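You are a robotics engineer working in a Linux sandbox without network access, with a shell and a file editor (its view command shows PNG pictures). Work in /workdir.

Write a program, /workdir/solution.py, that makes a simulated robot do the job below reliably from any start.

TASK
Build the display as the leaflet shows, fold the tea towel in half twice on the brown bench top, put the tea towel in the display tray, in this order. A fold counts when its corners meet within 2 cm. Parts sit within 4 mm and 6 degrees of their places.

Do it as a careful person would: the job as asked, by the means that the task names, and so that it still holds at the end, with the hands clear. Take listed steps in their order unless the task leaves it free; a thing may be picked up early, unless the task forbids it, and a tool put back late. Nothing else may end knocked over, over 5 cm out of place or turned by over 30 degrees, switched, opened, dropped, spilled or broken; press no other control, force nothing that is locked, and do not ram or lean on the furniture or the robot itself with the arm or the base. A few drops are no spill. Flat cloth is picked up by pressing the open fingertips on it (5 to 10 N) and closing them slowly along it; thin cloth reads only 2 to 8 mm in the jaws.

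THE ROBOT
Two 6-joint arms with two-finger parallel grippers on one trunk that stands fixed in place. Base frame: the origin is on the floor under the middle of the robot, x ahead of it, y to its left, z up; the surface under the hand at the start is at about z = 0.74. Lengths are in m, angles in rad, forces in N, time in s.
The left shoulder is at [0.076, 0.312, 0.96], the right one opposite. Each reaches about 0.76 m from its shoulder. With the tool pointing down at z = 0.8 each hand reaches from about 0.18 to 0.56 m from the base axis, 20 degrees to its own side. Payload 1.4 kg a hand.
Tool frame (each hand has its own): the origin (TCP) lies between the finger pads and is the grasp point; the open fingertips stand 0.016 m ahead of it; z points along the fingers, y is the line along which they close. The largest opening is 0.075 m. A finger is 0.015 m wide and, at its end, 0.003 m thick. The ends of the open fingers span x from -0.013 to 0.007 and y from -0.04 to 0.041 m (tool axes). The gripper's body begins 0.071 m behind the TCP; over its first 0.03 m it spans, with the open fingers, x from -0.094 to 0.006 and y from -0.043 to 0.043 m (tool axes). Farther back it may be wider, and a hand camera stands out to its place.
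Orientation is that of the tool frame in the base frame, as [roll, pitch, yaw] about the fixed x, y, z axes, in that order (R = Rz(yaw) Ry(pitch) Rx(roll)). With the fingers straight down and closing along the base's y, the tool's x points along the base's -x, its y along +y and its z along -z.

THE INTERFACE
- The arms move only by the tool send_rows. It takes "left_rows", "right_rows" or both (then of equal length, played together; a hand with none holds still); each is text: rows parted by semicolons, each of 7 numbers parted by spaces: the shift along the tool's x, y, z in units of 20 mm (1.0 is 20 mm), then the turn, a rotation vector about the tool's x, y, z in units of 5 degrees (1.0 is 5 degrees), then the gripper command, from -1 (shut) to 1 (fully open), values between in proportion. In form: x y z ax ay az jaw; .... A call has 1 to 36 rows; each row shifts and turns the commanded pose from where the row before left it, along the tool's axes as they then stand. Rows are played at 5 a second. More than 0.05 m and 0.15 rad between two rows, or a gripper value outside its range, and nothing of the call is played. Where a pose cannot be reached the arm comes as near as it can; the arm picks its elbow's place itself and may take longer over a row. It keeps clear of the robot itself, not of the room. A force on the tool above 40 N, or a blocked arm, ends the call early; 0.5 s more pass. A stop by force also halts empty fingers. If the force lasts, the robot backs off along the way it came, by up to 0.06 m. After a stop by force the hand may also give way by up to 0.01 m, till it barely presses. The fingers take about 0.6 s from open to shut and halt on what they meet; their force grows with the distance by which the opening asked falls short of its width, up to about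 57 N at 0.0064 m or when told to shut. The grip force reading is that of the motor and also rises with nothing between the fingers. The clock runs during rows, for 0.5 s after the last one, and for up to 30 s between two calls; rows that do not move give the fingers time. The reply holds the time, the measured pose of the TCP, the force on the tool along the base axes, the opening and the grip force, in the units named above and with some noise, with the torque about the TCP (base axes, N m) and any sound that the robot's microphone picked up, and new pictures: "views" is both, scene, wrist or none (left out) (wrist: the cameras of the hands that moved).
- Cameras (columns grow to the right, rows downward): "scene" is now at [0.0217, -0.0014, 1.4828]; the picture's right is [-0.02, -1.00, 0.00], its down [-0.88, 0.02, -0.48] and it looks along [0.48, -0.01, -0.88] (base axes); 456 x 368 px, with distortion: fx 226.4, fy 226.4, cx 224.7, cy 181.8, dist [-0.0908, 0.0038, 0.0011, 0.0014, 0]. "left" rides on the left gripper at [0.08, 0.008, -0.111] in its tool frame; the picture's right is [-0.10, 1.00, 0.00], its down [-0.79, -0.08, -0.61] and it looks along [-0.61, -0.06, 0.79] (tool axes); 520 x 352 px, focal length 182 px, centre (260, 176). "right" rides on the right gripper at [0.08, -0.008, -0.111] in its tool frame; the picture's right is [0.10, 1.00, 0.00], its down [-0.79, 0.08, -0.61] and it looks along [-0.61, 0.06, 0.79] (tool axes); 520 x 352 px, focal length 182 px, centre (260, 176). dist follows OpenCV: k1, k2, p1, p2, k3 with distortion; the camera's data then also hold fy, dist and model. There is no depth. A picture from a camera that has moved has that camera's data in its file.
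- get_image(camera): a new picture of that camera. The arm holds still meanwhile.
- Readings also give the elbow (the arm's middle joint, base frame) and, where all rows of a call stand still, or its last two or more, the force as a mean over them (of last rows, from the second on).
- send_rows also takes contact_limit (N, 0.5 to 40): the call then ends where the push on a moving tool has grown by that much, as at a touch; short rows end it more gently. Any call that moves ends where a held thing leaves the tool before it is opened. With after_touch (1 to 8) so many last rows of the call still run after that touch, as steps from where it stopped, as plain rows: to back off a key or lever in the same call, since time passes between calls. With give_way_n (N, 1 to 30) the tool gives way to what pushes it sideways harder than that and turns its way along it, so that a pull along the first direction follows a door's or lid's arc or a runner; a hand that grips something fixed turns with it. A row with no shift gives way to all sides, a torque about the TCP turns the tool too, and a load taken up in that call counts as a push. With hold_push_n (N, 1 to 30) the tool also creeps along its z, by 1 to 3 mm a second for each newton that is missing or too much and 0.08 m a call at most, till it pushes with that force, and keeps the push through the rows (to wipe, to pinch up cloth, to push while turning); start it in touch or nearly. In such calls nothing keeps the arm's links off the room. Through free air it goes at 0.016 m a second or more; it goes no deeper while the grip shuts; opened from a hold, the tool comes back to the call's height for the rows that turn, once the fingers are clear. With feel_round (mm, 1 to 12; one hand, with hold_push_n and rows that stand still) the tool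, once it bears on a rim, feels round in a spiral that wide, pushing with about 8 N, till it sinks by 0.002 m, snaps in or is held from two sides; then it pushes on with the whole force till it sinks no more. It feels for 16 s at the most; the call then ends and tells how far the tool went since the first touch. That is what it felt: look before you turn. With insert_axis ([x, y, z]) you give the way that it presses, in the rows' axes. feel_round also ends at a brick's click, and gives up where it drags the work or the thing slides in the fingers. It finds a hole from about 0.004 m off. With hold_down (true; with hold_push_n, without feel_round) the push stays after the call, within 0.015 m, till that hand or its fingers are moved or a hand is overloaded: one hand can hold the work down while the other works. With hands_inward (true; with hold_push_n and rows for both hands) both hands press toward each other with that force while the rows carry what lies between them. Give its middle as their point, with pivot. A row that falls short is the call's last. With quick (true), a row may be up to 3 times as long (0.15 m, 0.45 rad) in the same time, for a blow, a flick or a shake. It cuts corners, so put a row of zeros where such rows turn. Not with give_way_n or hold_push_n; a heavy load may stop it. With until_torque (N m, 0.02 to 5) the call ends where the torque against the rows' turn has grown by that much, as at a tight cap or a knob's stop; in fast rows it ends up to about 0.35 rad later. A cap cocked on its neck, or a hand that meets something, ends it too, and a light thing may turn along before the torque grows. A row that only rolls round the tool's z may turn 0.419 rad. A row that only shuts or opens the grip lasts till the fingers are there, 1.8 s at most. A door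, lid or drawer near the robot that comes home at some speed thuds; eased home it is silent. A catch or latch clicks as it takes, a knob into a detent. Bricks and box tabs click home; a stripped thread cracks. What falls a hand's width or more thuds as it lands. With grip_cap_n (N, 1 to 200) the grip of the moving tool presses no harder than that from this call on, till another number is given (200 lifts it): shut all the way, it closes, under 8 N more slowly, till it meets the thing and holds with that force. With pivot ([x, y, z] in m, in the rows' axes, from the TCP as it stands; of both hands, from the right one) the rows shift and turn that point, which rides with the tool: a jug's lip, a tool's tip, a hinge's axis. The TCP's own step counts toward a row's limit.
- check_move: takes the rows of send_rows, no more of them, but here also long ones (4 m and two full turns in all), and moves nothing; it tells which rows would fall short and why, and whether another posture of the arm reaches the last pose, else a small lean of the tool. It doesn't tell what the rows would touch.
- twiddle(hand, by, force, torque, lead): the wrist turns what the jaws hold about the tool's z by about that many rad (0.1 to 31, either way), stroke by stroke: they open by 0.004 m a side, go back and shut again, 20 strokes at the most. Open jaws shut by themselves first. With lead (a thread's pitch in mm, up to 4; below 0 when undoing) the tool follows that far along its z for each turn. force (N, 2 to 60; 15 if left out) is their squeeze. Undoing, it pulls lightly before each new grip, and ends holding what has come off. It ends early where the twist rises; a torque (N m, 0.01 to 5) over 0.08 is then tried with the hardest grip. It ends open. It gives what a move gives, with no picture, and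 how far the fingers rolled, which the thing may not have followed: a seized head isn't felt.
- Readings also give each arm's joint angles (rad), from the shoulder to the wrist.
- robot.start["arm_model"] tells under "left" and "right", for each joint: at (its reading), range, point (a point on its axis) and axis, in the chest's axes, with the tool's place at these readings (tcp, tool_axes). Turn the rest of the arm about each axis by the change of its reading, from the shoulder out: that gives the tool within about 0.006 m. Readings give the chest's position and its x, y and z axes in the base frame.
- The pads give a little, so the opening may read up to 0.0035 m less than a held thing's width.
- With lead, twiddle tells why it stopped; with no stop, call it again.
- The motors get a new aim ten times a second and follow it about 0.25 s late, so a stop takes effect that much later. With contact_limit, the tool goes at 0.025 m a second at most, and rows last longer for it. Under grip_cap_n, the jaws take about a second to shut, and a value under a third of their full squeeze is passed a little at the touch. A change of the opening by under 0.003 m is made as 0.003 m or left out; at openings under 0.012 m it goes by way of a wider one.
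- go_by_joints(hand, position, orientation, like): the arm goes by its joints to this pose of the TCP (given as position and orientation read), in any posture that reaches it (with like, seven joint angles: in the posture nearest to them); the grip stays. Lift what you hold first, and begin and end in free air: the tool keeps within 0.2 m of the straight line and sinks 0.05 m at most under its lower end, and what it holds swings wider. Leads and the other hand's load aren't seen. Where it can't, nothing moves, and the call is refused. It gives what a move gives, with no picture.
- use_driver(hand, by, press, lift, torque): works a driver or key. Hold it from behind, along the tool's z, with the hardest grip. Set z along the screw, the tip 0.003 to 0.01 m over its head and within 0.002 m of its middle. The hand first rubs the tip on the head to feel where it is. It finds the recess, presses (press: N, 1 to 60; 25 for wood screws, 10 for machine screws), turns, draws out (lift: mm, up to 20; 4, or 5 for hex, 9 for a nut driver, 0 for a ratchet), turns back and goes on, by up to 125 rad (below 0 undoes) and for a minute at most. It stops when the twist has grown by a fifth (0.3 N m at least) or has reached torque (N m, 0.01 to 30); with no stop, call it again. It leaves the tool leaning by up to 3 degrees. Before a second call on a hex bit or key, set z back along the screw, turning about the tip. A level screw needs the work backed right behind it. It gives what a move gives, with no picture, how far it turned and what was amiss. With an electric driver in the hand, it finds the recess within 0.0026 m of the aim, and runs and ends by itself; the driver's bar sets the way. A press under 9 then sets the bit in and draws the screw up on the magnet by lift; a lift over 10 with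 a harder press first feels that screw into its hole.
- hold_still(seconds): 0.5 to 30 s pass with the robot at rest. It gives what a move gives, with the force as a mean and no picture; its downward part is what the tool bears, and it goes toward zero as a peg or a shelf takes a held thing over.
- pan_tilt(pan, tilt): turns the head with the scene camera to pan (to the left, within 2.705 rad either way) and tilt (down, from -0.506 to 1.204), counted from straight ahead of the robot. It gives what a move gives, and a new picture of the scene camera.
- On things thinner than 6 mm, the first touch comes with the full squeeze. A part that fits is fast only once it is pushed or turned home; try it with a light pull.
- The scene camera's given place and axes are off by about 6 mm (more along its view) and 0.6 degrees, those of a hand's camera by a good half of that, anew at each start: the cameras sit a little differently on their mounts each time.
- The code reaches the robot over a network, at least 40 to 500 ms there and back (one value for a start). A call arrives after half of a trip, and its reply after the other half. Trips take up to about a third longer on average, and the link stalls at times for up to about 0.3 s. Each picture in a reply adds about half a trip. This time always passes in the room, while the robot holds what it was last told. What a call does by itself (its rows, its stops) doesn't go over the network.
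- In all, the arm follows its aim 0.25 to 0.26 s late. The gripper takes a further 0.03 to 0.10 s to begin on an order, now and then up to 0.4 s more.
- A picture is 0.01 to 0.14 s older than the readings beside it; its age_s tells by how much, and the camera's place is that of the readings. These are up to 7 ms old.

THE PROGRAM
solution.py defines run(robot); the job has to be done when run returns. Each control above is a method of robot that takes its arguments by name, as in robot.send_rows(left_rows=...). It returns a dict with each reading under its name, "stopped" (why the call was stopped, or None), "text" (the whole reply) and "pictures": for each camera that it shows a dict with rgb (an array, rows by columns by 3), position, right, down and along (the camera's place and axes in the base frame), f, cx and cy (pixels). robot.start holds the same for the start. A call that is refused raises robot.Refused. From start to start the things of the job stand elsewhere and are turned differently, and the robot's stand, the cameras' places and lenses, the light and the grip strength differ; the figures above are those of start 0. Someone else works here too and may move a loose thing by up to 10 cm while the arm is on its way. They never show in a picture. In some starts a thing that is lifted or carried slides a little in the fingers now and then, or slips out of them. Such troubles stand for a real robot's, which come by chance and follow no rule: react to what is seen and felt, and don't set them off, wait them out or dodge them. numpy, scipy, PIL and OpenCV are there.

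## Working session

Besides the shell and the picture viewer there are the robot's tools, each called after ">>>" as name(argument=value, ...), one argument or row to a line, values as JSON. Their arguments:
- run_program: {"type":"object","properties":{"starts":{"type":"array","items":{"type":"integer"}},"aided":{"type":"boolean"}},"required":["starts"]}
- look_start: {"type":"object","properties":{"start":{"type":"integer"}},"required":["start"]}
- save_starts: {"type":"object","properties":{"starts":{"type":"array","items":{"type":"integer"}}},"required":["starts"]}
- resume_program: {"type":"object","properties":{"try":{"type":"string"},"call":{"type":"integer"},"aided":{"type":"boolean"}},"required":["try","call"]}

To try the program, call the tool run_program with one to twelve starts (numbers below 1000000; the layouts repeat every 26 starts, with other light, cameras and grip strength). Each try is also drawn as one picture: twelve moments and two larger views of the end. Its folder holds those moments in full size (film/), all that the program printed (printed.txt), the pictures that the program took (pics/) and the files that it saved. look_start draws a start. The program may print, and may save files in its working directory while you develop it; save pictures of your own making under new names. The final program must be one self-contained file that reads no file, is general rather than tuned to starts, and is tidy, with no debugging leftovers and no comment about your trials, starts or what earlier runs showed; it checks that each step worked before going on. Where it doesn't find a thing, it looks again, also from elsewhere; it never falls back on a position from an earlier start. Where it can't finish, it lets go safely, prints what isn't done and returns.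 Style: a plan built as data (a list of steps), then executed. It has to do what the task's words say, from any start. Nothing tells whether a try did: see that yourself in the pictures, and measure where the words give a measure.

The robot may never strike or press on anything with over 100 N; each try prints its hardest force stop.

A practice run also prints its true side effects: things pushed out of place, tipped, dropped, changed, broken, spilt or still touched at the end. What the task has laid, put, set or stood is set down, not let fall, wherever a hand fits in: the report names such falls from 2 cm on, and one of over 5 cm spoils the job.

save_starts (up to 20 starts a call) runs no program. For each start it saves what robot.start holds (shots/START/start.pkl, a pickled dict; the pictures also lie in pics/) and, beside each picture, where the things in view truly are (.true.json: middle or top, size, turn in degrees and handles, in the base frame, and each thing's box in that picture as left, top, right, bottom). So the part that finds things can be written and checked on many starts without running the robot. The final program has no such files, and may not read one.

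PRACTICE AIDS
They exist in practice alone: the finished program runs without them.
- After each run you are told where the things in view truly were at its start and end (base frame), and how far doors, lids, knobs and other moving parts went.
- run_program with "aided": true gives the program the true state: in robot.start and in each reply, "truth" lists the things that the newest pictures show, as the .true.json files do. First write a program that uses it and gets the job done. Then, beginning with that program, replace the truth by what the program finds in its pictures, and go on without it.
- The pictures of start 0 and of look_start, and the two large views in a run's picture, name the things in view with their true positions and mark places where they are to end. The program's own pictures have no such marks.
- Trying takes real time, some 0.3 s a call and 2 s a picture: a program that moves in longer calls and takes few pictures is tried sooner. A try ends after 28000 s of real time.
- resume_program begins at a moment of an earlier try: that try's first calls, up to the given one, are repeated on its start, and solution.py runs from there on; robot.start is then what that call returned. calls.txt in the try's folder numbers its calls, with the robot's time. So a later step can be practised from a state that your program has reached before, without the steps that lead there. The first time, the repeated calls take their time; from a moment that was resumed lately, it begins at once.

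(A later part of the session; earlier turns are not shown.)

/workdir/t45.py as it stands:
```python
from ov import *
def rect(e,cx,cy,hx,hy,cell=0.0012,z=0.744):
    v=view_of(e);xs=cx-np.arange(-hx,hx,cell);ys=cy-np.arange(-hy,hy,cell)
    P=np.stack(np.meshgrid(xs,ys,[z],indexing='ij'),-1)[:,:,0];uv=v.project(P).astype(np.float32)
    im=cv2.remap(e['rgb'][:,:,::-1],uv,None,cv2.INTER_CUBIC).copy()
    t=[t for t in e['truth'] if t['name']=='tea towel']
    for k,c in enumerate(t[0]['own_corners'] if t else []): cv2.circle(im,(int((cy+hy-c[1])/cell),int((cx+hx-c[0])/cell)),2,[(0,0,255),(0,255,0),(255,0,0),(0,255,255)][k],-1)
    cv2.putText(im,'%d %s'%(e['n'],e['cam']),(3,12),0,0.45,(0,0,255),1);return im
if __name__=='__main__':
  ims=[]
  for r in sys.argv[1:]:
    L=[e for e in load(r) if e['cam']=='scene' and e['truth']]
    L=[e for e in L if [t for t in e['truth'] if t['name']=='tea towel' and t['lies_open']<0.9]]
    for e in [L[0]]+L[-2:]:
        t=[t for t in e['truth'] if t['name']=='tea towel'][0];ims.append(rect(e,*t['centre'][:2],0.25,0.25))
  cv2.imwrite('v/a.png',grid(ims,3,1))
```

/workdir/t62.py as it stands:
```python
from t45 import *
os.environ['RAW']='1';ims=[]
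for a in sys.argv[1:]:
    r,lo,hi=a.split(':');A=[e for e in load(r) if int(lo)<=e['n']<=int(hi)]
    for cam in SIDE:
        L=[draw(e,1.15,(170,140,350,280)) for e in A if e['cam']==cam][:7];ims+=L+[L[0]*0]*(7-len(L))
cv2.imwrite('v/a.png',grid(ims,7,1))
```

>>> resume_program(
  try="038_start5",
  call=166,
  aided=true,
)

```text
start 5: the program ran to its end; ended at 487 s after 58 calls; force stops 0; side effects: none; picture: runs/043_start5/film.png
truly, at the start (base frame, m): display tray middle [0.487, -0.419, 0.754], turned 94.0 degrees; sign post middle [0.598, 0.338, 0.799], turned 147.0 degrees; sign post middle [0.574, 0.3, 0.799], turned 147.0 degrees; dark green sign middle [0.434, 0.357, 0.765], turned -108.0 degrees; cream label block middle [0.314, 0.221, 0.763], turned 167.0 degrees; little woven hoop middle [0.539, 0.246, 0.788], turned -123.0 degrees; tea towel middle [0.445, -0.04, 0.741], its own corners [[0.279, -0.273, 0.741], [0.596, -0.277, 0.745], [0.604, 0.185, 0.741], [0.287, 0.188, 0.741]], 100% lying open; brown bench top top [0.63, -0.05, 0.74], turned -90.0 degrees; display tray top [0.499, -0.418, 0.745], turned 94.0 degrees; post block middle [0.566, 0.287, 0.751], turned -123.0 degrees
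truly, at the end (base frame, m): cream label block middle [0.314, 0.221, 0.763], turned 167.0 degrees; little woven hoop middle [0.539, 0.246, 0.788], turned -123.0 degrees; tea towel middle [0.412, 0.077, 0.747], its own corners [[0.48, 0.191, 0.748], [0.46, 0.181, 0.741], [0.5, 0.168, 0.741], [0.503, 0.169, 0.741]], 26% lying open; brown bench top top [0.63, -0.05, 0.74], turned -90.0 degrees
from 038_start5/state_166.pkl 0.0
{'watch': (2,), 'stow': '2', 'slow': 1, 'stack': 0.0015}
  w60 | 60 [-58, 4] [1, 3] [-2 -1 14] | 60 [-62, 7] [-3, 5] [-1 -2 17]
  w60 | 60 [-58, 4] [1, 3] [-2 -1 13] | 60 [-62, 7] [-3, 5] [-1 -3 17]
  w52 | 52 [-57, 4] [-5, 2] [ 2  0 15] | 52 [-59, 8] [-7, 5] [ 3 -4 17]
  w44 | 44 [-55, 5] [-11, 2] [ 4  0 12] | 44 [-54, 7] [-10, 5] [ 2 -4 18]
  w36 | 36 [-46, 5] [-10, 2] [ 3  0 13] | 36 [-50, 8] [-14, 5] [ 3 -2 13]
  w28 | 28 [-36, 5] [-8, 2] [ 2  0 12] | 27 [-43, 8] [-16, 5] [ 3 -3 14]
 [190 left]  w20 | 19 [-30, 6] [-11, 3] [0 0 4] | 19 [-36, 10] [-17, 8] [0 0 3]
  w12 | 11 [-20, 5] [-9, 3] [ 2  1 13] | 10 [-25, 9] [-14, 7] [ 1  0 10]
 [194 left]  w4 | 3 [-13, 6] [-10, 5] [0 0 2] | 4 [-22, 16] [-18, 14] [0 0 2]
  w0 | 3 [-10, 5] [-7, 4] [ 2  1 12] | 3 [-17, 12] [-14, 11] [2 2 9]
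   3.1 3.1  223 S2 W44 (-23,21) (-39,12) (19,10) (3,1) top 51 0.26
calls 224 sim 487s real 117s
```

```bash
cd /workdir && python3 t62.py 042:180:215 043:180:215
```

```text
(no output)
```

View /workdir/v/a.png

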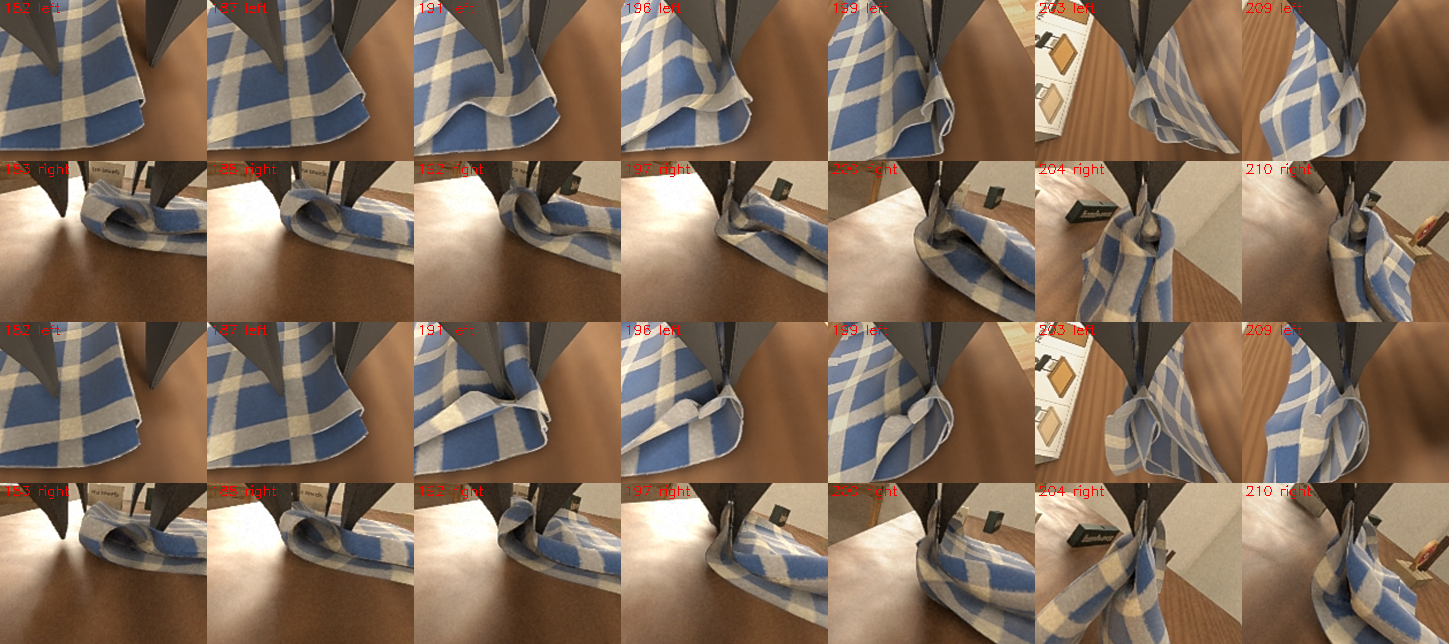

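```bash
cd /workdir && sed -n 40,89p src/f_shapes.py; cat t18.py | head -30
```

```text
        self.solids, self.edges, self.colour, self.core, self.pits = solids, np.vstack(edges), colour, core, pits
        self.corners = np.vstack([s.corners for s in solids])
        self.middle = (self.corners.min(0) + self.corners.max(0)) / 2
        self.rests = [pose([0, 0, -(self.corners @ R[2]).min()], R) for R in (np.eye(3), *rests)]

    def outline(self, eye):
        """The edge points that the shape itself does not hide from an eye, and their tangents."""
        P, tangents = self.edges[:, :3], self.edges[:, 3:6]
        aside = np.cross(tangents, P - eye)
        P = P + aside * self.edges[:, 6:] / (np.linalg.norm(aside, axis=1, keepdims=True) + 1e-9)
        seen = ~np.any([s.hides(eye, P, -0.0009) for s in self.solids], 0)
        return P[seen], tangents[seen]


BENCH_Z = 0.74
DOWEL = 0.006
RAIL_Y, RAIL_Z, HOLE_X = 0.150, 0.028, 0.060
RING = pose([0, 0, 0.057], rx(np.pi / 2))
FLAT = (rx(np.pi / 2), rx(-np.pi / 2))
LABEL_BODY, SIGN_BODY, BLOCK_BODY = box(0.07, 0.012, 0, 0.046), box(0.17, 0.02, 0, 0.05), box(0.17, 0.05, 0, 0.022)

LABEL = Shape([LABEL_BODY], [creases(LABEL_BODY, 0.004)], "cream",
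              lattice((-0.03, 0.03), (-0.003, 0.003), (0.004, 0.042), (5, 2, 3)), FLAT)
SIGN = Shape([SIGN_BODY], [creases(SIGN_BODY), circle(pose([0, 0, 0.05]), 0.0064)], "green",
             lattice((-0.08, 0.08), (-0.006, 0.006), (0.004, 0.046), (8, 2, 2)), FLAT)
BLOCK = Shape([BLOCK_BODY], [creases(BLOCK_BODY)], "khaki",
              lattice((-0.08, 0.08), (-0.02, 0.02), (0.004, 0.018), (8, 2, 2)))
POST = Shape([rod((0, 0, 0), (0, 0, 0.11), DOWEL, 12)],
             [dowel_edges(0, 0.11)] + [circle(pose([0, 0, z]), 0.0053, 0, 12) for z in (0, 0.11)], "dark wood",
             lattice((0, 0), (0, 0), (0.005, 0.105), (1, 1, 14)), FLAT[:1])
HOOP = Shape([rod((0, -0.004, 0.057), (0, 0.004, 0.057), 0.03, 16), rod((0, 0, 0), (0, 0, 0.028), DOWEL, 12)],
             [circle(RING, 0.027, s * 0.004, 36) for s in (-1, 1)] + [dowel_edges(0, 0.028), circle(pose(), 0.0053, 0, 12)],
             "pink", circle(RING, 0.015, 0, 12)[:, :3], FLAT)
TRAY = Shape([box(0.235, 0.324, 0, 0.005)] + [
    slabs((x0, x1, y0, y1, 0), (x0, x1, y0, y1, RAIL_Z)) for x0, x1, y0, y1 in (
        (-0.1175, 0.1175, 0.132, 0.162), (-0.1175, 0.1175, -0.162, -0.156),
        (-0.1175, -0.1115, -0.162, 0.162), (0.1115, 0.1175, -0.162, 0.162))],
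    [loop(0.1175, -0.162, 0.162, z, 0.012) for z in (0, RAIL_Z)]
    + [loop(0.1115, -0.156, 0.132, z, 0.016) for z in (0.005, RAIL_Z)]
    + [loop(0.036, RAIL_Y - 0.0066, RAIL_Y + 0.0066, RAIL_Z, 0.004)]
    + [circle(pose([s * HOLE_X, RAIL_Y, RAIL_Z]), 0.0063) for s in (-1, 1)], "pine",
    lattice((-0.1, 0.1), (-0.145, 0.125), (0.015, 0.015), (5, 6, 1)),
    pits=np.array([[(s * x, RAIL_Y, RAIL_Z) for x in pair] for s in (-1, 1) for pair in ((HOLE_X, 0.08), (0.025, 0.09), (0.008, 0.1))]))
LEAFLET = Shape([slabs((-0.21, 0.21, -0.097, 0.097, 0), (-0.21, 0.21, -0.004, 0.004, 0.265))],
                [loop(0.21, -0.097, 0.097, 0, 0.01)]
                + [stroke((x, y, 0), (x, y / 2, 0.135), 0, 0.01) for x in (-0.21, 0.21) for y in (-0.097, 0.097)],
                "cream", lattice((-0.2, 0.2), (-0.08, 0.08), (0.03, 0.03), (10, 3, 1)))
BENCH = [(slabs((0.1, 1.1, -1.0, 1.0, BENCH_Z - 0.1), (0.1, 1.1, -1.0, 1.0, BENCH_Z - 0.004)), pose())]
BEAM = [(slabs((-0.12, 0.158, -0.42, 0.42, 0.815), (-0.12, 0.158, -0.42, 0.42, 0.892)), pose()),
        (rod((-0.03, 0, 0.89), (-0.03, 0, 1.45), 0.05), pose())]
from lib import *
class R: pass
def truth_world(n):
    r=R();r.start=pickle.load(open(f'shots/{n}/start.pkl','rb'));w=World(r);job=Job(w)
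    tr={t['name']:t for t in json.load(open(f'shots/{n}/pics/000_scene.true.json'))['things'] if 'centre' in t}
    P=lambda k:pose([*tr[k]['centre'][:2],BENCH_Z],rz(np.radians(tr[k]['yaw'])))
    for th,k in ((w.tray,'display tray'),(w.block,'post block'),(w.sign,'dark green sign'),(w.label,'cream label block'),(w.leaflet,'display leaflet')):
        if k in tr: th.put(None,P(k),STANDING,STANDING)
    for th,x in zip([w.hoop,*w.posts],BLOCK_PLACES): th.put(w.block,w.block.T@pose([x,0,0.004]),SEATED,SEATED)
    C=np.array(tr['tea towel']['own_corners']);w.towel=Outline(pose([*C.mean(0)[:2],BENCH_Z],rz(heading_of(C[2]-C[1]))),(0.461,0.317));w.front=C[:,0].min()-0.025
    w.leaflet.put(None,pickle.load(open('leaflets.pkl','rb'))[n],STANDING,STANDING)
    for s in SIDE: w.arm[s].joints.q=ik(s,pose([0.36,-0.56*SIDE[s],1.1],tool_axes(-0.35*SIDE[s],1.3)))
    return w,job
def desc(g): return '%.1f/w%.0f/t%.0f'%(g.cost,g.width*1000,np.degrees(np.arccos(-g.T[2,2])))
if __name__=='__main__':
  for n in map(int,sys.argv[1:]):
    w,job=truth_world(n);w.tray.put(None,job.building_place(),STANDING,STANDING);s='%d '%n
    for name,f,*a in make_plan(job):
        if not name.startswith('fit'): continue
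        part,sock=a;t0=time.time();way=job.way_on(part,job.holds(part,part.T),sock)
        s+='| %s '%part.name[:3]+('NONE' if way is None else desc(way[1])+(' '+desc(way[2][2]) if way[2][0]==job.hand_over else ' '+way[2][0].__name__[:3]))+' %.0fs'%(time.time()-t0)
        part.put(sock.host,sock.T,SEATED,SEATED)
    print(s,flush=True)
```

```bash
cd /workdir && wc -l src/*.py exp/*.py && cat src/o_towel.py
```

```text
   137 src/a_kin.py
   109 src/c_solid.py
   110 src/d_view.py
   125 src/e_belief.py
    89 src/f_shapes.py
   113 src/g_match.py
   214 src/h_rig.py
   299 src/i_world.py
   141 src/j_moves.py
   111 src/k_survey.py
    57 src/l_grasps.py
   136 src/m_hands.py
   285 src/n_display.py
   310 src/o_towel.py
    34 src/z_main.py
   102 exp/cal.py
    17 exp/cal3.py
    64 exp/cloth1.py
    19 exp/dev.py
    48 exp/dev2.py
    12 exp/e1.py
    21 exp/e2.py
    35 exp/e3.py
    26 exp/e4.py
    28 exp/e5.py
    30 exp/e6.py
    16 exp/e7.py
    28 exp/e8.py
    97 exp/harness.py
    12 exp/ins.py
    16 exp/ins2.py
    21 exp/ins3.py
    13 exp/ins4.py
    15 exp/ins5.py
    26 exp/ins6.py
     9 exp/stiff.py
    66 exp/under.py
  2991 total


TIPS = np.array([0, 0, 0.017])
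PAR = dict(opening=0.06, force=8.0, lean=0.6, sweep=0.05, inset=0.014, off=0.014, drag=5.0, pull=0.002, carry=0.06, loose=0.005, spine=0.02,
           force2=8.0, opening2=0.06, pace=0.005, clear=0.04, swing=0.6, spot=(0.11, 0.11), spot2=(0.11, 0.06), pull2=0.002, tilt=0.45,
           apart=0.065, stack=0.003, roll=0.2, force3=10.0, dragw=0.0, stroke=0.03, light=3.0, lean3=0.6, swing3=0.6, sweep3=0.02, release=0.035)
TILTS = (0, -0.2, 0.15, -0.4, 0.3, 0.45, 0.58, 0.68, 0.75)


def touch_pose(along, heading, tilt):
    """A tool pose with the fingertips on the y axis of a frame on the bench."""
    return pose([0, along, 0.001 + 0.005 * abs(np.sin(tilt))], tool_axes(heading, tilt)) @ pose(-TIPS)


def footprint(T, size, height=0.01):
    return [(box(*size, 0, height), T)]


class Lay:
    """Lifting the towel along a line and laying it down behind that. The line's frame has its y along it and its x
    toward the robot; `ends` tells, for each way along y, how far out the fingertips go and at what tilt."""

    def __init__(self, towel, turn, goal, lean, opening, head, ends):
        self.turn, self.goal, self.opening, self.head, self.ends = turn, goal, opening, head, ends
        across, self.width = np.abs(turn[:2, :2] @ towel.size)
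        self.depth = across if head else across / 2
        self.tail = self.depth - (head or opening / 2)
        self.crease = towel.T @ pose(R=turn) @ pose([across / 2 + PAR["off"] if head else 0, 0, 0])
        self.lean, self.swing, self.sweep = lean, *((PAR["swing3"], PAR["sweep3"]) if head else (PAR["swing"], PAR["sweep"]))
        self.clear = 0.05 if head else PAR["clear"]

    @property
    def result(self):
        return Outline(self.goal @ pose([self.head - self.depth / 2, 0, 0], rz(-np.pi / 2)), (self.width, self.depth))

    @property
    def ground(self):
        """The part of the bench that the cloth passes over as it is laid."""
        return footprint(self.goal @ pose([-(self.depth + self.sweep - 0.02) / 2, 0, 0]), (self.depth + self.sweep, self.width), 0.15)

    def jaws_at(self, width):
        """The frame of the jaws as they shut. At the towel's side, one finger stands still on the bench while the
        other one draws the plies against it."""
        if not self.head:
            return self.crease
        roll = np.arcsin(PAR["stack"] / max(width, PAR["stack"] / np.sin(PAR["roll"])))
        return self.crease @ pose(R=ry(roll)) @ pose([-width / 2, 0, 0])

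    def legs(self):
        tail, lean, start = self.tail, ry(self.swing), self.jaws_at(0.0)
        run = tail + self.sweep
        stops = [(start, 0.008), (shifted(start, UP * 0.03), 0.014), (self.crease @ pose(UP * (tail + self.clear), lean), 0.02),
                 (self.goal @ pose([-run, 0, tail + self.clear], lean), 0.012),
                 (self.goal @ pose([0.02 - run, 0, tail + 0.012], lean), 0.012),
                 (self.goal @ pose([0.055 - tail, 0, tail - 0.03], lean), 0.012),
                 (self.goal @ pose([-0.03, 0, 0.05], lean), 0.012),
                 (self.goal @ pose([0, 0, 0.004 + 0.02 * self.lean], ry(self.lean)), 0)]
        return [line(A, B, stride, 0.08) for (A, stride), (B, _) in zip(stops, stops[1:])]

    def frames(self):
        return [self.jaws_at(self.opening)] + [S for leg in self.legs() for S in leg[::-5][::-1]]


class Fold(Lay):
    """Lifting the towel along its middle. Once it is doubled, its lower ply is caught by the margin that shows at
    the loose side."""

    def __init__(self, towel, goal, lean, doubled):
        turn = min((rz(0), rz(np.pi)), key=lambda turn: (towel.T[:3, :3] @ turn)[0, 0])
        self.loose = -round(turn[1, 1]) * doubled
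        self.insets = {end: {0: PAR["inset"], 1: PAR["loose"], -1: PAR["spine"]}[end * self.loose] for end in (1, -1)}
        ends = {end: (towel.size[1] / 2 - inset - 0.004, PAR["tilt"] * (end == self.loose)) for end, inset in self.insets.items()}
        super().__init__(towel, turn, goal, lean, PAR["opening2" if doubled else "opening"], 0.0, ends)


class Folder(Builder):
    """Folds the towel by lifting it along its middle and laying it down to one side."""

    folds = 0

    def view_towel(self):
        for side in SIDE:
            self.park(side)
        view = self.world.picture("scene")
        if not self.world.find_towel(view):
            raise Trouble("the towel is not to be seen")
        if not self.folds:
            self.world.read_stripes(view)

    def touches(self, frames, ends, headings, width):
        """How both hands best follow these frames: their poses there. `ends` gives, for each end of y, how far out
        the fingertips go and the best tilt."""
        way, choices = np.sign(frames[0][1, 1] + frames[-1][1, 1]), []
        tall = [s for thing in self.world.things if thing is not self.world.tray for s in thing.solids] + BEAM
        for side, s in SIDE.items():
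            arm, rated, (out, best) = self.arm[side], [], ends[-s * way]
            for G, tilt in [(touch_pose(-s * way * out, s * way * heading, tilt), tilt) for heading in headings for tilt in TILTS]:
                poses = [shifted(frames[0] @ G, UP * 0.05), drawn_back(frames[-1] @ G, 0.05)] + [S @ G for S in frames]
                if all(arm.ease(T) > 0.08 * self.care for T in poses):
                    rated.append((min(0.3, *map(arm.ease, poses)) - (0.4 + 2 * best) * abs(tilt - best), G, poses))
            choices.append(rated)

        @cache
        def clear(k, j):
            side, poses = list(SIDE)[k], choices[k][j][2]
            return all(self.fits(side, T, tall, 0.02, 0, width=width)
                       and self.fits(side, T, self.world.tray.solids + BENCH, 0.004, 0, width=width / 3) for T in poses)

        for (i, left), (j, right) in sorted(product(*map(enumerate, choices)), key=lambda pair: -pair[0][1][0] - pair[1][1][0]):
            arms = ([arm.solids(arm.solve(T), width) for arm, T in zip(self.arm.values(), pair)] for pair in zip(left[2], right[2]))
            if all(clearance(*pair) > 0.012 + 0.012 * self.care for pair in arms) and clear(0, i) and clear(1, j):
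                return {"left": left[1], "right": right[1]}
        return None

    def best_of(self, options, what):
        """The first of the options, in order of cost, for which a way is found."""
        options = sorted(options, key=lambda option: option[0])
        for self.care in (1.0, 0.4):
            for _, plan, *arguments in options:
                found = plan(*arguments)
                if found:
                    return (*arguments, found)
        raise Trouble(f"no way to {what}")

    def others(self, *left_out):
        return [s for thing in self.world.things if thing not in left_out for s in thing.solids]

    def plan_lay(self, lay):
        if lay.head or clearance(lay.ground, self.others()) > 0.02 * self.care:
            return self.touches(lay.frames(), lay.ends, [np.pi / 2], lay.opening)

    def hover(self, frame, touches, width):
        self.rig.set_jaws({side: width for side in touches})
        for side, G in touches.items():
            self.go(side, shifted(frame @ G, UP * 0.05))

    def edge_miss(self, view, fold, G, height=0.002):
        """How far along the crease the fingertips at G have to go to stand rightly inside the towel's edge."""
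        end = np.sign(G[1, 3])
        frame, out = fold.crease @ pose(UP * height, rz(np.pi * (end < 0))), end * apply(G, FINGERTIP * (1, 0, 1))[1]
        x, y, _ = apply(inv(frame), self.world.cloth_edge(view, frame, 0.055, out + fold.insets[end])).T
        if len(x) < 10:
            return 0.0
        return end * (np.polyval(np.polyfit(x, y, 2), np.array([-0.5, 0.5]) * fold.opening).min() - fold.insets[end] - out)

    def aim_pinch(self, fold, touches):
        """Moves a crease onto the towel's middle line, along which a stripe has its edge, and the hands to its ends."""
        views = {side: self.world.picture(side) for side in SIDE}
        marks, stripe = [], self.world.stripes[0] * fold.turn[0, 0] * STRIPE / 2
        for side, G in touches.items():
            y = apply(G, TIPS)[1] * 0.8
            seen = self.world.stripe(views[side], fold.crease @ pose([0, y, 0]))
            if seen is not None:
                marks.append(((seen - stripe + CHECK / 2) % CHECK - CHECK / 2, y))
        if len(marks) == 2:
            slope, shift = np.polyfit(*np.array(marks).T[::-1], 1)
            fold.crease = fold.crease @ pose([shift, 0, 0], rz(-slope))
        for side, G in touches.items():
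            touches[side] = shifted(G, Y_AXIS * self.edge_miss(views[side], fold, G))

    def find_margin(self, fold, touches):
        """Presses the fingertips on the towel, and sets those at its loose side anew till they stand on the margin."""
        side = next(side for side, G in touches.items() if G[1, 3] * fold.loose > 0)
        for _ in range(3):
            self.bear_down({side: [fold.crease @ G] * 3 for side, G in touches.items()}, PAR["force2"])
            G = inv(fold.crease) @ self.arm[side].tool
            miss = self.edge_miss(self.world.picture(side), fold, G, apply(G, FINGERTIP * (1, 0, 1))[2] - 0.001)
            self.note(miss)
            if abs(miss) < 0.0025:
                return
            self.rig.follow({side: [shifted(fold.crease @ touches[side], UP * z) for z in (0.004, 0.012)]}, free=False)
            touches[side] = shifted(touches[side], Y_AXIS * miss)
            self.come_down({side: fold.crease @ touches[side]})

    def come_down(self, poses):
        above = {side: shifted(T, UP * 0.015) for side, T in poses.items()}
        self.rig.follow({side: line(self.arm[side].tool, T, 0.012) for side, T in above.items()})
        self.rig.settle(above, 0.001, 3)
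        self.rig.follow({side: [shifted(T, UP * z) for z in (0.01, 0.006, 0.003)] for side, T in poses.items()}, free=False)

    def bear_down(self, paths, force, **options):
        return self.rig.track({side: [self.arm[side].pressing(T, apply(T, TIPS), -UP * force * min(1, (k + 1) / 3))
                                      for k, T in enumerate(poses)] for side, poses in paths.items()}, free=False, **options)

    def lift_off(self, sides=SIDE, **options):
        self.rig.follow({side: line(self.arm[side].tool, drawn_back(self.arm[side].tool, 0.06), 0.01) for side in sides},
                        free=False, **options)

    def pinch(self, lay, touches):
        """Presses the open fingertips on the towel and shuts them slowly."""
        arms = [self.arm[side] for side in touches]
        for _ in range(6):
            width = max(arm.width for arm in arms)
            shares = np.r_[[1] * 4, np.linspace(1, 0, 2 + int(width / PAR["pace"])), 0, 0]
            jaws = {arm.side: (arm.jaw + 1) * shares - 1 for arm in arms}
            if self.bear_down({side: [lay.jaws_at(width * share) @ G for share in shares] for side, G in touches.items()},
                              PAR[("force", "force2", "force3")[min(2, self.folds)]], jaws=jaws):
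                break
            for arm in arms:
                arm.jaw, arm.aim_known = jaw_for(arm.width - 0.002), True
        self.note("shut")
        if min(arm.width for arm in arms) < 0.001:
            self.rig.set_jaws({side: lay.opening for side in touches}, 6)
            self.lift_off(touches)
            raise Trouble("the fingers have not caught the towel")

    def lay(self, lay, touches):
        self.hover(lay.jaws_at(lay.opening), touches, lay.opening)
        self.lay_now = lay
        if not lay.head:
            self.aim_pinch(lay, touches)
        self.come_down({side: lay.jaws_at(lay.opening) @ G for side, G in touches.items()})
        if self.folds == 1:
            self.find_margin(lay, touches)
        self.note("down")
        self.pinch(lay, touches)
        grips = {side: shifted(G, Y_AXIS * PAR["pull2" if self.folds else "pull"] * np.sign(G[1, 3])) for side, G in touches.items()}
        for k, leg in enumerate(lay.legs()):
            self.rig.follow({side: [S @ G for S in leg] for side, G in grips.items()}, free=False)
            self.note(k)
        self.rig.set_jaws({side: PAR["release"] if lay.head else 0.024 for side in touches}, 4)
        self.note("open")
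        self.lift_off(touches, jaws={side: np.linspace(self.arm[side].jaw, 1, 8) for side in touches})
        self.world.towel, self.folds = lay.result, self.folds + 1
        self.world.stripes = self.world.stripes @ lay.turn[:2, :2] @ rz(-np.pi / 2)[:2, :2]

    def note(self, tag):
        pass

    def fold(self, y):
        """Doubles the towel across the side that points more nearly away from the robot, and lays it about y."""
        self.view_towel()
        towel, near = self.world.towel, max(0.27, self.world.front + 0.03)
        options = [(dx + 2 * abs(dy) + 0.1 * abs(yaw) - lean, self.plan_lay,
                    Fold(towel, pose([near + dx, y + dy, BENCH_Z], rz(np.pi + yaw)), lean, self.folds))
                   for dx, dy, yaw, lean in product((0, 0.03, 0.06, 0.1), (0, -0.04, 0.04, -0.08, 0.08), (0, -0.25, 0.25), (PAR["lean"], 0.3))]
        self.lay(*self.best_of(options, "fold the towel"))

    def plan_turn(self, goal, spot):
        towel, across = self.world.towel, pose(R=rz(heading_of(spot) - np.pi / 2))
        outlines = [thing.corners for thing in self.world.things if thing.known and not thing.parent]
        path = slide_path(towel.T, goal, Outline(pose(), towel.size).corners, outlines, 0.015 * self.care)
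        if all(T[0, 3] - abs(T[0, :2] @ spot) > self.world.front + 0.02 for T in path):
            touches = self.touches([T @ across for T in path[:1] + path[::-4][::-1]], dict.fromkeys((1, -1), (np.hypot(*spot), 0.0)),
                                   np.radians(np.arange(0, 360, 45)), PAR["dragw"])
            return touches and (path, {side: across @ G for side, G in touches.items()})

    def turn_towel(self):
        """Slides the towel round under the fingertips, so that both hands can reach the ends of its next crease.
        The end of the flat towel that bulges more goes to the near side, from where it comes to lie underneath."""
        self.view_towel()
        towel, front = self.world.towel, self.world.front
        options, (a, b) = [], PAR["spot2" if self.folds else "spot"]
        ways = (0, 180) if self.folds else (180 * (towel.bulge(0) > towel.bulge(2)),)
        for way, yaw, x, y in product(ways, (-18, 0, 18), max(0.33, front + towel.size[0] / 2 - 0.08) + np.arange(6) * 0.025,
                                      (-0.08, -0.04, 0, 0.04, 0.08)):
            goal = pose([x, y, BENCH_Z], rz(np.radians(way + yaw)))
            overhang = max(0, front - Outline(goal, towel.size).corners[:, 0].min())
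            half = blend(towel.T, goal, 0.5)
            spot = max(((a, b), (-a, b)), key=lambda spot: abs(half[1, :2] @ spot))
            options.append((2 * overhang + gap(towel.T, goal) @ np.array([0.5, 0.05]) + 2 * abs(y) + 4 * max(0, x - 0.43),
                            self.plan_turn, goal, spot))
        path, touches = self.best_of(options, "turn the towel")[-1]
        self.stroke({side: [T @ G for T in path] for side, G in touches.items()}, PAR["drag"], PAR["dragw"])
        self.world.towel = Outline(path[-1], towel.size)

    def stroke(self, paths, force, width=0.0):
        """Draws the fingertips along the cloth."""
        self.hover(pose(), {side: poses[0] for side, poses in paths.items()}, width)
        self.come_down({side: poses[0] for side, poses in paths.items()})
        self.bear_down({side: poses[:1] * 2 + poses + poses[-1:] for side, poses in paths.items()}, force)
        self.lift_off()

    def smooth_towel(self):
        """Strokes the towel outward across the diagonal along which turning it may have raised a ridge."""
        self.view_towel()
        towel = self.world.towel
        options = [(-a, self.plan_turn, towel.T, (a, 0.09)) for a in (0.12, 0.09, 0.06)]
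        touches = self.best_of(options, "smooth the towel")[-1][1]
        self.stroke({side: [towel.T @ shifted(G, unit(apply(G, TIPS) * (1, 1, 0)) * out) for out in np.linspace(0, PAR["stroke"], 7)]
                     for side, G in touches.items()}, PAR["light"])

    def stow_lay(self, goal):
        return Lay(self.world.towel, rz(np.pi / 2), goal, PAR["lean3"], PAR["carry"], PAR["carry"] - PAR["off"], dict.fromkeys((1, -1), (PAR["apart"], 0.0)))

    def plan_stow(self, T):
        tray, towel = self.world.tray, self.world.towel
        before, tray.local = tray.local, T
        display = [s for thing in self.world.things if tray in (thing, thing.parent) for s in thing.solids]
        standing = [s for thing in (self.world.leaflet, self.world.block) for s in thing.solids]
        found = clearance(display, standing + footprint(towel.T, towel.size)) > 0.012 and self.plan_lay(self.stow_lay(towel, T))
        tray.local = before
        return found

    def fetch_tray(self):
        """Brings the tray beside the folded towel, with the display on its far side."""
        self.view_towel()
        edge, near = self.world.towel.corners[:, 1].min(), max(0.36, self.world.front + 0.15)
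        options = [(abs(dx - 0.02) + 2 * abs(dy - 0.015) + 0.1 * abs(yaw), self.plan_stow,
                    pose([near + dx, edge - 0.135 - dy, BENCH_Z], rz(yaw - np.pi / 2)))
                   for dx, dy, yaw in product((0, 0.02, 0.04, 0.06), (0, 0.015, 0.04), (-0.3, -0.15, 0, 0.15, 0.3))]
        self.move_tray(self.best_of(options, "set the tray beside the towel")[0])

    def stow_towel(self):
        self.view_towel()
        self.locate(self.world.tray)
        self.lay(*self.best_of([(0, self.plan_lay, self.stow_lay(self.world.towel, self.world.tray.T))], "lay the towel in the tray"))

    def waiting_place(self):
        return pose([max(0.36, self.world.front + 0.18), self.world.towel.corners[:, 1].min() - 0.27, BENCH_Z], rz(-np.pi / 2))
```

```bash
cd /workdir && cat src/z_main.py exp/harness.py exp/cloth1.py mk.py
```

```text
def make_plan(job):
    world = job.world
    tray, sign = world.tray, world.sign
    holes = [Socket(tray, (x, RAIL_Y, RAIL_Z), POST_DEPTH) for x in (HOLE_X, -HOLE_X)]
    return [
        ("calibrate the hand cameras", job.calibrate_cameras),
        ("find the things", job.survey),
        ("calibrate the left arm", job.calibrate_arm, "left"),
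        ("calibrate the right arm", job.calibrate_arm, "right"),
        ("set the tray up for building", lambda: job.move_tray(job.building_place())),
        ("fit the label", job.fit, world.label, Socket(tray, (0, RAIL_Y, RAIL_Z), LABEL_DEPTH)),
        ("fit the first post", job.fit, world.posts[0], holes[0]),
        ("fit the second post", job.fit, world.posts[1], holes[1]),
        ("fit the sign", job.fit, sign, Socket(tray, (0, RAIL_Y, RAIL_Z - POST_DEPTH + 0.11), SIGN_DEPTH)),
        ("fit the hoop", job.fit, world.hoop, Socket(sign, (0, 0, 0.05), HOOP_DEPTH)),
        ("slide the tray aside", lambda: job.move_tray(job.waiting_place())),
        ("turn the towel", lambda: (job.turn_towel(), job.smooth_towel())),
        ("fold the towel once", job.fold, 0.0),
        ("turn the doubled towel", job.turn_towel),
        ("fold the towel again", job.fold, 0.1),
        ("fetch the tray", job.fetch_tray),
        ("lay the towel in the tray", job.stow_towel),
    ]


Job = Folder


def carry_out(job, entry):
    name, action, *arguments = entry
    action(*arguments)
    return True


# ---- development harness ----
import pickle,os,re,glob,traceback
np.set_printoptions(precision=3, suppress=True, linewidth=190)
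NAME={'tray':'display tray','post block':'post block','sign':'dark green sign','label':'cream label block','hoop':'little woven hoop','first post':'sign post','second post':'sign post'}
class Spy:
    def __init__(s,robot,n): s.robot,s.n,s.start,s.Refused,s.pending,s.truth,s.t,s.log=robot,n,robot.start,robot.Refused,None,None,0,[]
    def flush(s):
        if s.pending:
            v,n,cam=s.pending;s.pending=None;w=DEV['job'].world
            s.log.append(dict(n=n,cam=cam,rgb=v.rgb.astype(np.uint8),T=v.T,f=v.f,centre=v.centre,dist=v.dist,truth=s.truth,notes=DEV['notes'],towel=w.towel and w.towel.corners,
                things={t.name:t.T for t in w.things if t.known},tools={h:(a.tool,a.width) for h,a in w.arm.items()},extra=DEV.pop('extra',None)))
            DEV['notes']=[]
    def __getattr__(s,name):
        def call(**k):
            s.flush();r=getattr(s.robot,name)(**k);s.n+=1;s.t=r.get('time_s',s.t);s.truth=r.get('truth',s.truth)
            if r.get('stopped'): print(' [%d %s]'%(s.n,'left' if 'held' in str(r['stopped']) else re.sub(r'stopped in |the force on the tool passed its limit at |\(the readings.*','',str(r['stopped']))[:60]),end='')
            open('texts.txt','a').write('%d %s %s\n'%(s.n,name,' | '.join(l for l in r.get('text','').split('\n') if not re.match(r'(left|right)_(pos|ori|ft|joint|elbow|finger)|chest|head',l))))
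            return r
        return call
DEV=dict(notes=[])
def dev_names():
    out={k:v for k,v in globals().items() if isinstance(v,(type,Shape))}
    out['spy']=DEV['spy'];return out
def dev_save():
    names={id(v):k for k,v in dev_names().items()}
    class P(pickle.Pickler):
        def persistent_id(s,o): return names.get(id(o))
    with open('state_%d.pkl'%DEV['spy'].n,'wb') as f: P(f).dump((DEV['job'],DEV['step']))
def dev_load(path):
    names=dev_names()
    class U(pickle.Unpickler):
        def persistent_load(s,k): return names[k]
    return U(open(path,'rb')).load()
def dev_wrap(cls,name,before=None,after=None):
    f=getattr(cls,name)
    def g(*a,**k):
        if before: before(*a)
        r=f(*a,**k)
        if after: after(r,*a)
        return r
    setattr(cls,name,g)
def dev_err(thing):
    c=[t for t in DEV['spy'].truth or [] if t['name']==NAME.get(thing.name) and 'centre' in t]
    if not c: return ''
    t=min(c,key=lambda t:np.linalg.norm(thing.middle-t['centre']))
    return '%s yaw %.0f tilt %.0f/%s'%(((thing.middle-t['centre'])*1000).round().astype(int),(np.degrees(heading_of(thing.T[:3,0]))-t['yaw']+90)%180-90,np.degrees(np.arccos(min(1,thing.T[2,2]))),t.get('tilt'))
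def _pic(v,w,*a): DEV['spy'].pending=(v,DEV['spy'].n,a[0] if isinstance(a[0],str) else 'scene')
dev_wrap(World,'picture',after=_pic);dev_wrap(World,'turn_head',after=_pic)
def _match(r,m,*a): DEV.setdefault('m',[]).append('q%.2f s%.2f n%d'%(m.quality,m.score,m.count))
dev_wrap(Match,'__init__',after=_match)
def _see(r,w,v,t):
    if r is not None: DEV['notes'].append('%s %s %s u%.0f %s'%(t.name,r,'|'.join(DEV.get('m',[])[-2:]),getattr(w.belief,'surprise',0),dev_err(t)))
    DEV['m']=[]
dev_wrap(World,'see',after=_see)
def _trace(r,w,*a): DEV['extra']=[w.towel.corners]+list(w.towel.seen)
dev_wrap(World,'trace_towel',after=_trace)
def _reach(r,e,T):
    if not DEV.setdefault('at',[]) or np.abs(DEV['at'][-1]-r).max()>1e-6: DEV['at'].append(r)
dev_wrap(Entry,'reached',after=_reach)
def _slide(r,*a):
    if CONFIG.get('verbose',1) or not r: print('  ',DEV['spy'].n,r,' '.join('%.0f,%.0f,%.1f'%tuple(o) for o in DEV['at']))
    DEV['at']=[]
dev_wrap(Job,'slide_in',after=_slide)
def _learn(a):
    d=np.degrees(a.aim-a.q)
    if np.abs(d).max()>3.5 and DEV.get('said',0)<2: print(' [%d %s lead %d]'%(DEV['spy'].n,a.side,np.abs(d).max()),end='');DEV['said']=DEV.get('said',0)+1
dev_wrap(Arm,'learn',before=_learn)
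def _act(name):
    def f(job,*a):
        if CONFIG.get('verbose',1): print(' %d %.0fs %s'%(DEV['spy'].n,DEV['spy'].t,name),*[x if isinstance(x,str) else x.name for x in a if isinstance(x,(str,Thing))])
        dev_save()
    return f
for _n in CONFIG.get('acts','pick set_down hand_over insert drag_tray').split(): dev_wrap(Job,_n,before=_act(_n))
def run(robot):
    res=CONFIG.get('resume');spy=DEV['spy']=Spy(robot,0);t0=time.time()
    if res and robot.start['time_s']>0:
        start=re.findall(r'start(\d+)',os.getcwd())[0];c=[]
        for d in [d for r in res.split() for d in glob.glob('/workdir/runs/%s*_start%s'%(r,start))]:
            at={int(l.split()[0]):float(l.split()[1]) for l in open(d+'/calls.txt') if l[0].isdigit()}
            c+=[(abs(at.get(n,1e9)-robot.start['time_s']),n,f) for f in glob.glob(d+'/state_*.pkl') for n in [int(f.split('_')[-1][:-4])]]
        _,spy.n,f=min(c);job,first=dev_load(f);print('from',f[14:],'%.1f'%_)
    else: job,first=Job(World(spy)),0
    DEV['job']=job;first=CONFIG.get('first',first)
    try:
        if 'experiment' in globals(): DEV['step']=first;return experiment(job)
        plan=make_plan(job)
        for k,step_ in list(enumerate(plan))[first:CONFIG.get('last',99)+1]:
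            if k in CONFIG.get('skip',()): continue
            DEV['step']=k;dev_save()
            if CONFIG.get('verbose',1)>1: print('%d %.0fs == %d %s'%(spy.n,spy.t,k,step_[0]))
            if not carry_out(job,step_): break
            DEV['step']=k+1;dev_save()
    except Exception as e: print(spy.n,repr(e),'<',' < '.join('%s:%d'%(f.name,f.lineno) for f in traceback.extract_tb(e.__traceback__)[::-1][:6]))
    finally:
        spy.flush();pickle.dump(spy.log,open('log.pkl','wb'));print('calls',spy.n,'sim %.0fs real %.0fs'%(spy.t,time.time()-t0))
def towel_truth():
    t=[t for t in DEV['spy'].truth if t['name']=='tea towel']
    return (np.array(t[0]['own_corners']),t[0]) if t else (None,None)
def report(job,tag):
    for s in SIDE: job.park(s)
    v=job.world.picture('scene')
    C,t=towel_truth();o=job.world.towel
    d=lambda a,b:'(%d,%d)'%tuple((C[a]-C[b])[:2]*1000)
    worst=max(np.linalg.norm(C[a]-C[b]) for a,b in (((0,3),(1,2)) if tag in ('F1','R') else product(range(4),range(4))))
    print(' ',DEV['spy'].n,tag,'W%d'%(worst*1000),d(0,3),d(1,2),*([d(0,1),d(3,2)] if tag!='F1' else []),'top %d'%(t['top_z']*1000-740),t['lies_open'])
    return worst
def note(job,tag):
    if isinstance(tag,float): return print(' m%.0f'%(tag*1000),end='')
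    if tag in (2,): print('  ',*['%.1f'%(a.width*1000) for a in job.arm.values()],end='')
    if job.folds in PAR.get('watch',()) and tag in ('down','shut',0,2,5,6,'open'):
        for h in SIDE:
            job.world.picture(h);DEV['extra']=None;DEV['notes'].append((job.folds,tag,job.lay_now.crease,job.lay_now.goal))
        if tag in (2,5): job.world.picture('scene')
Job.note=note
def experiment(job):
    n=int(re.findall(r'start(\d+)',os.getcwd())[0]);V=CONFIG.get('par',[{}]);V=V[(int(re.findall(r'runs/(\d+)',os.getcwd())[0]) if CONFIG.get('resume') else n//26)%len(V)];PAR.update(V);print(V)
    try: towel_steps(job)
    finally: look_away(job)
def look_away(job):
    job.rig.robot.pan_tilt(pan=2.6,tilt=-0.5)
def one_hand(job,lay):
    rated=[]
    for side,h,tilt in product(SIDE,(np.pi/2,-np.pi/2),(0,0.15,-0.15)):
        G=touch_pose(0,h,tilt);rated.append((min(0.3,*[job.arm[side].ease(S@G) for S in lay.frames()])-abs(tilt),side,G))
    e,side,G=max(rated,key=lambda r:r[0])
    return e>-0.1 and {side:G}
def bench_stow(job,mode):
    job.view_towel();o=job.world.towel
    y=0.08 if o.middle[1]<0.04 else 0.0
    lays=[job.stow_lay(pose([x,y,BENCH_Z],rz(np.pi))) for x in (max(0.37,job.world.front+0.08)+np.arange(3)*0.02)]
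    job.lay(*job.best_of([(k,job.plan_lay if mode=='2' else lambda l:one_hand(job,l),l) for k,l in enumerate(lays)],'stow'))
def towel_steps(job):
    plan=make_plan(job)[:15]+[('',bench_stow,job,m) for m in PAR.get('stow','')]
    for k,(name,f,*a) in enumerate(plan):
        if 4<=k<=9 or k<DEV['step'] or k>PAR.get('last',99): continue
        DEV['step']=k;dev_save()
        for more in range(3):
            try: f(*a);break
            except Trouble as e:
                print(' ',k,e)
                if 'caught' not in str(e): return
        else: return
        tag={12:'F1',14:'F2'}.get(k) or k>14 and 'S'+a[1]
        if tag and report(job,tag)>0.05: return
    DEV['step']=len(plan);dev_save()
def slow_pinch(job,lay,touches):
    if not lay.head or not PAR.get('slow'): return _pinch(job,lay,touches)
    W=lay.opening
    for k,w in enumerate([W,W]+list(np.arange(W-0.008,-0.007,-0.008))):
        w=max(w,0);job.bear_down({s:[lay.jaws_at(w)@G]*3 for s,G in touches.items()},PAR['force3'],jaws={s:[jaw_for(w)]*3 for s in touches})
        print('  w%.0f'%(w*1000),end='')
        for s in touches:
            a=job.arm[s];tips=sorted((apply(inv(lay.crease)@a.tool,TIPS+[0,d*a.width/2,0])*1000).round().astype(int)[[0,2]].tolist() for d in (1,-1))
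            print(' | %.0f'%(a.width*1000),*tips,a.force.round().astype(int),end='')
        print()
        if k in (1,4,6):
            for h in SIDE: job.world.picture(h)
    job.note('shut')
_pinch=Job.pinch;Job.pinch=slow_pinch
import sys,glob
src=''.join(open(f).read() for f in sorted(glob.glob('/workdir/src/*.py')))
if sys.argv[1:]==['final']: out=src
else:
    cfg=eval('dict(%s)'%' '.join(sys.argv[1:]))
    out=src+'\nCONFIG=%r\n'%cfg+open('/workdir/exp/harness.py').read()+(open('/workdir/exp/%s.py'%cfg['exp']).read() if 'exp' in cfg else '')
compile(out,'s','exec');open('/workdir/solution.py','w').write(out)
```

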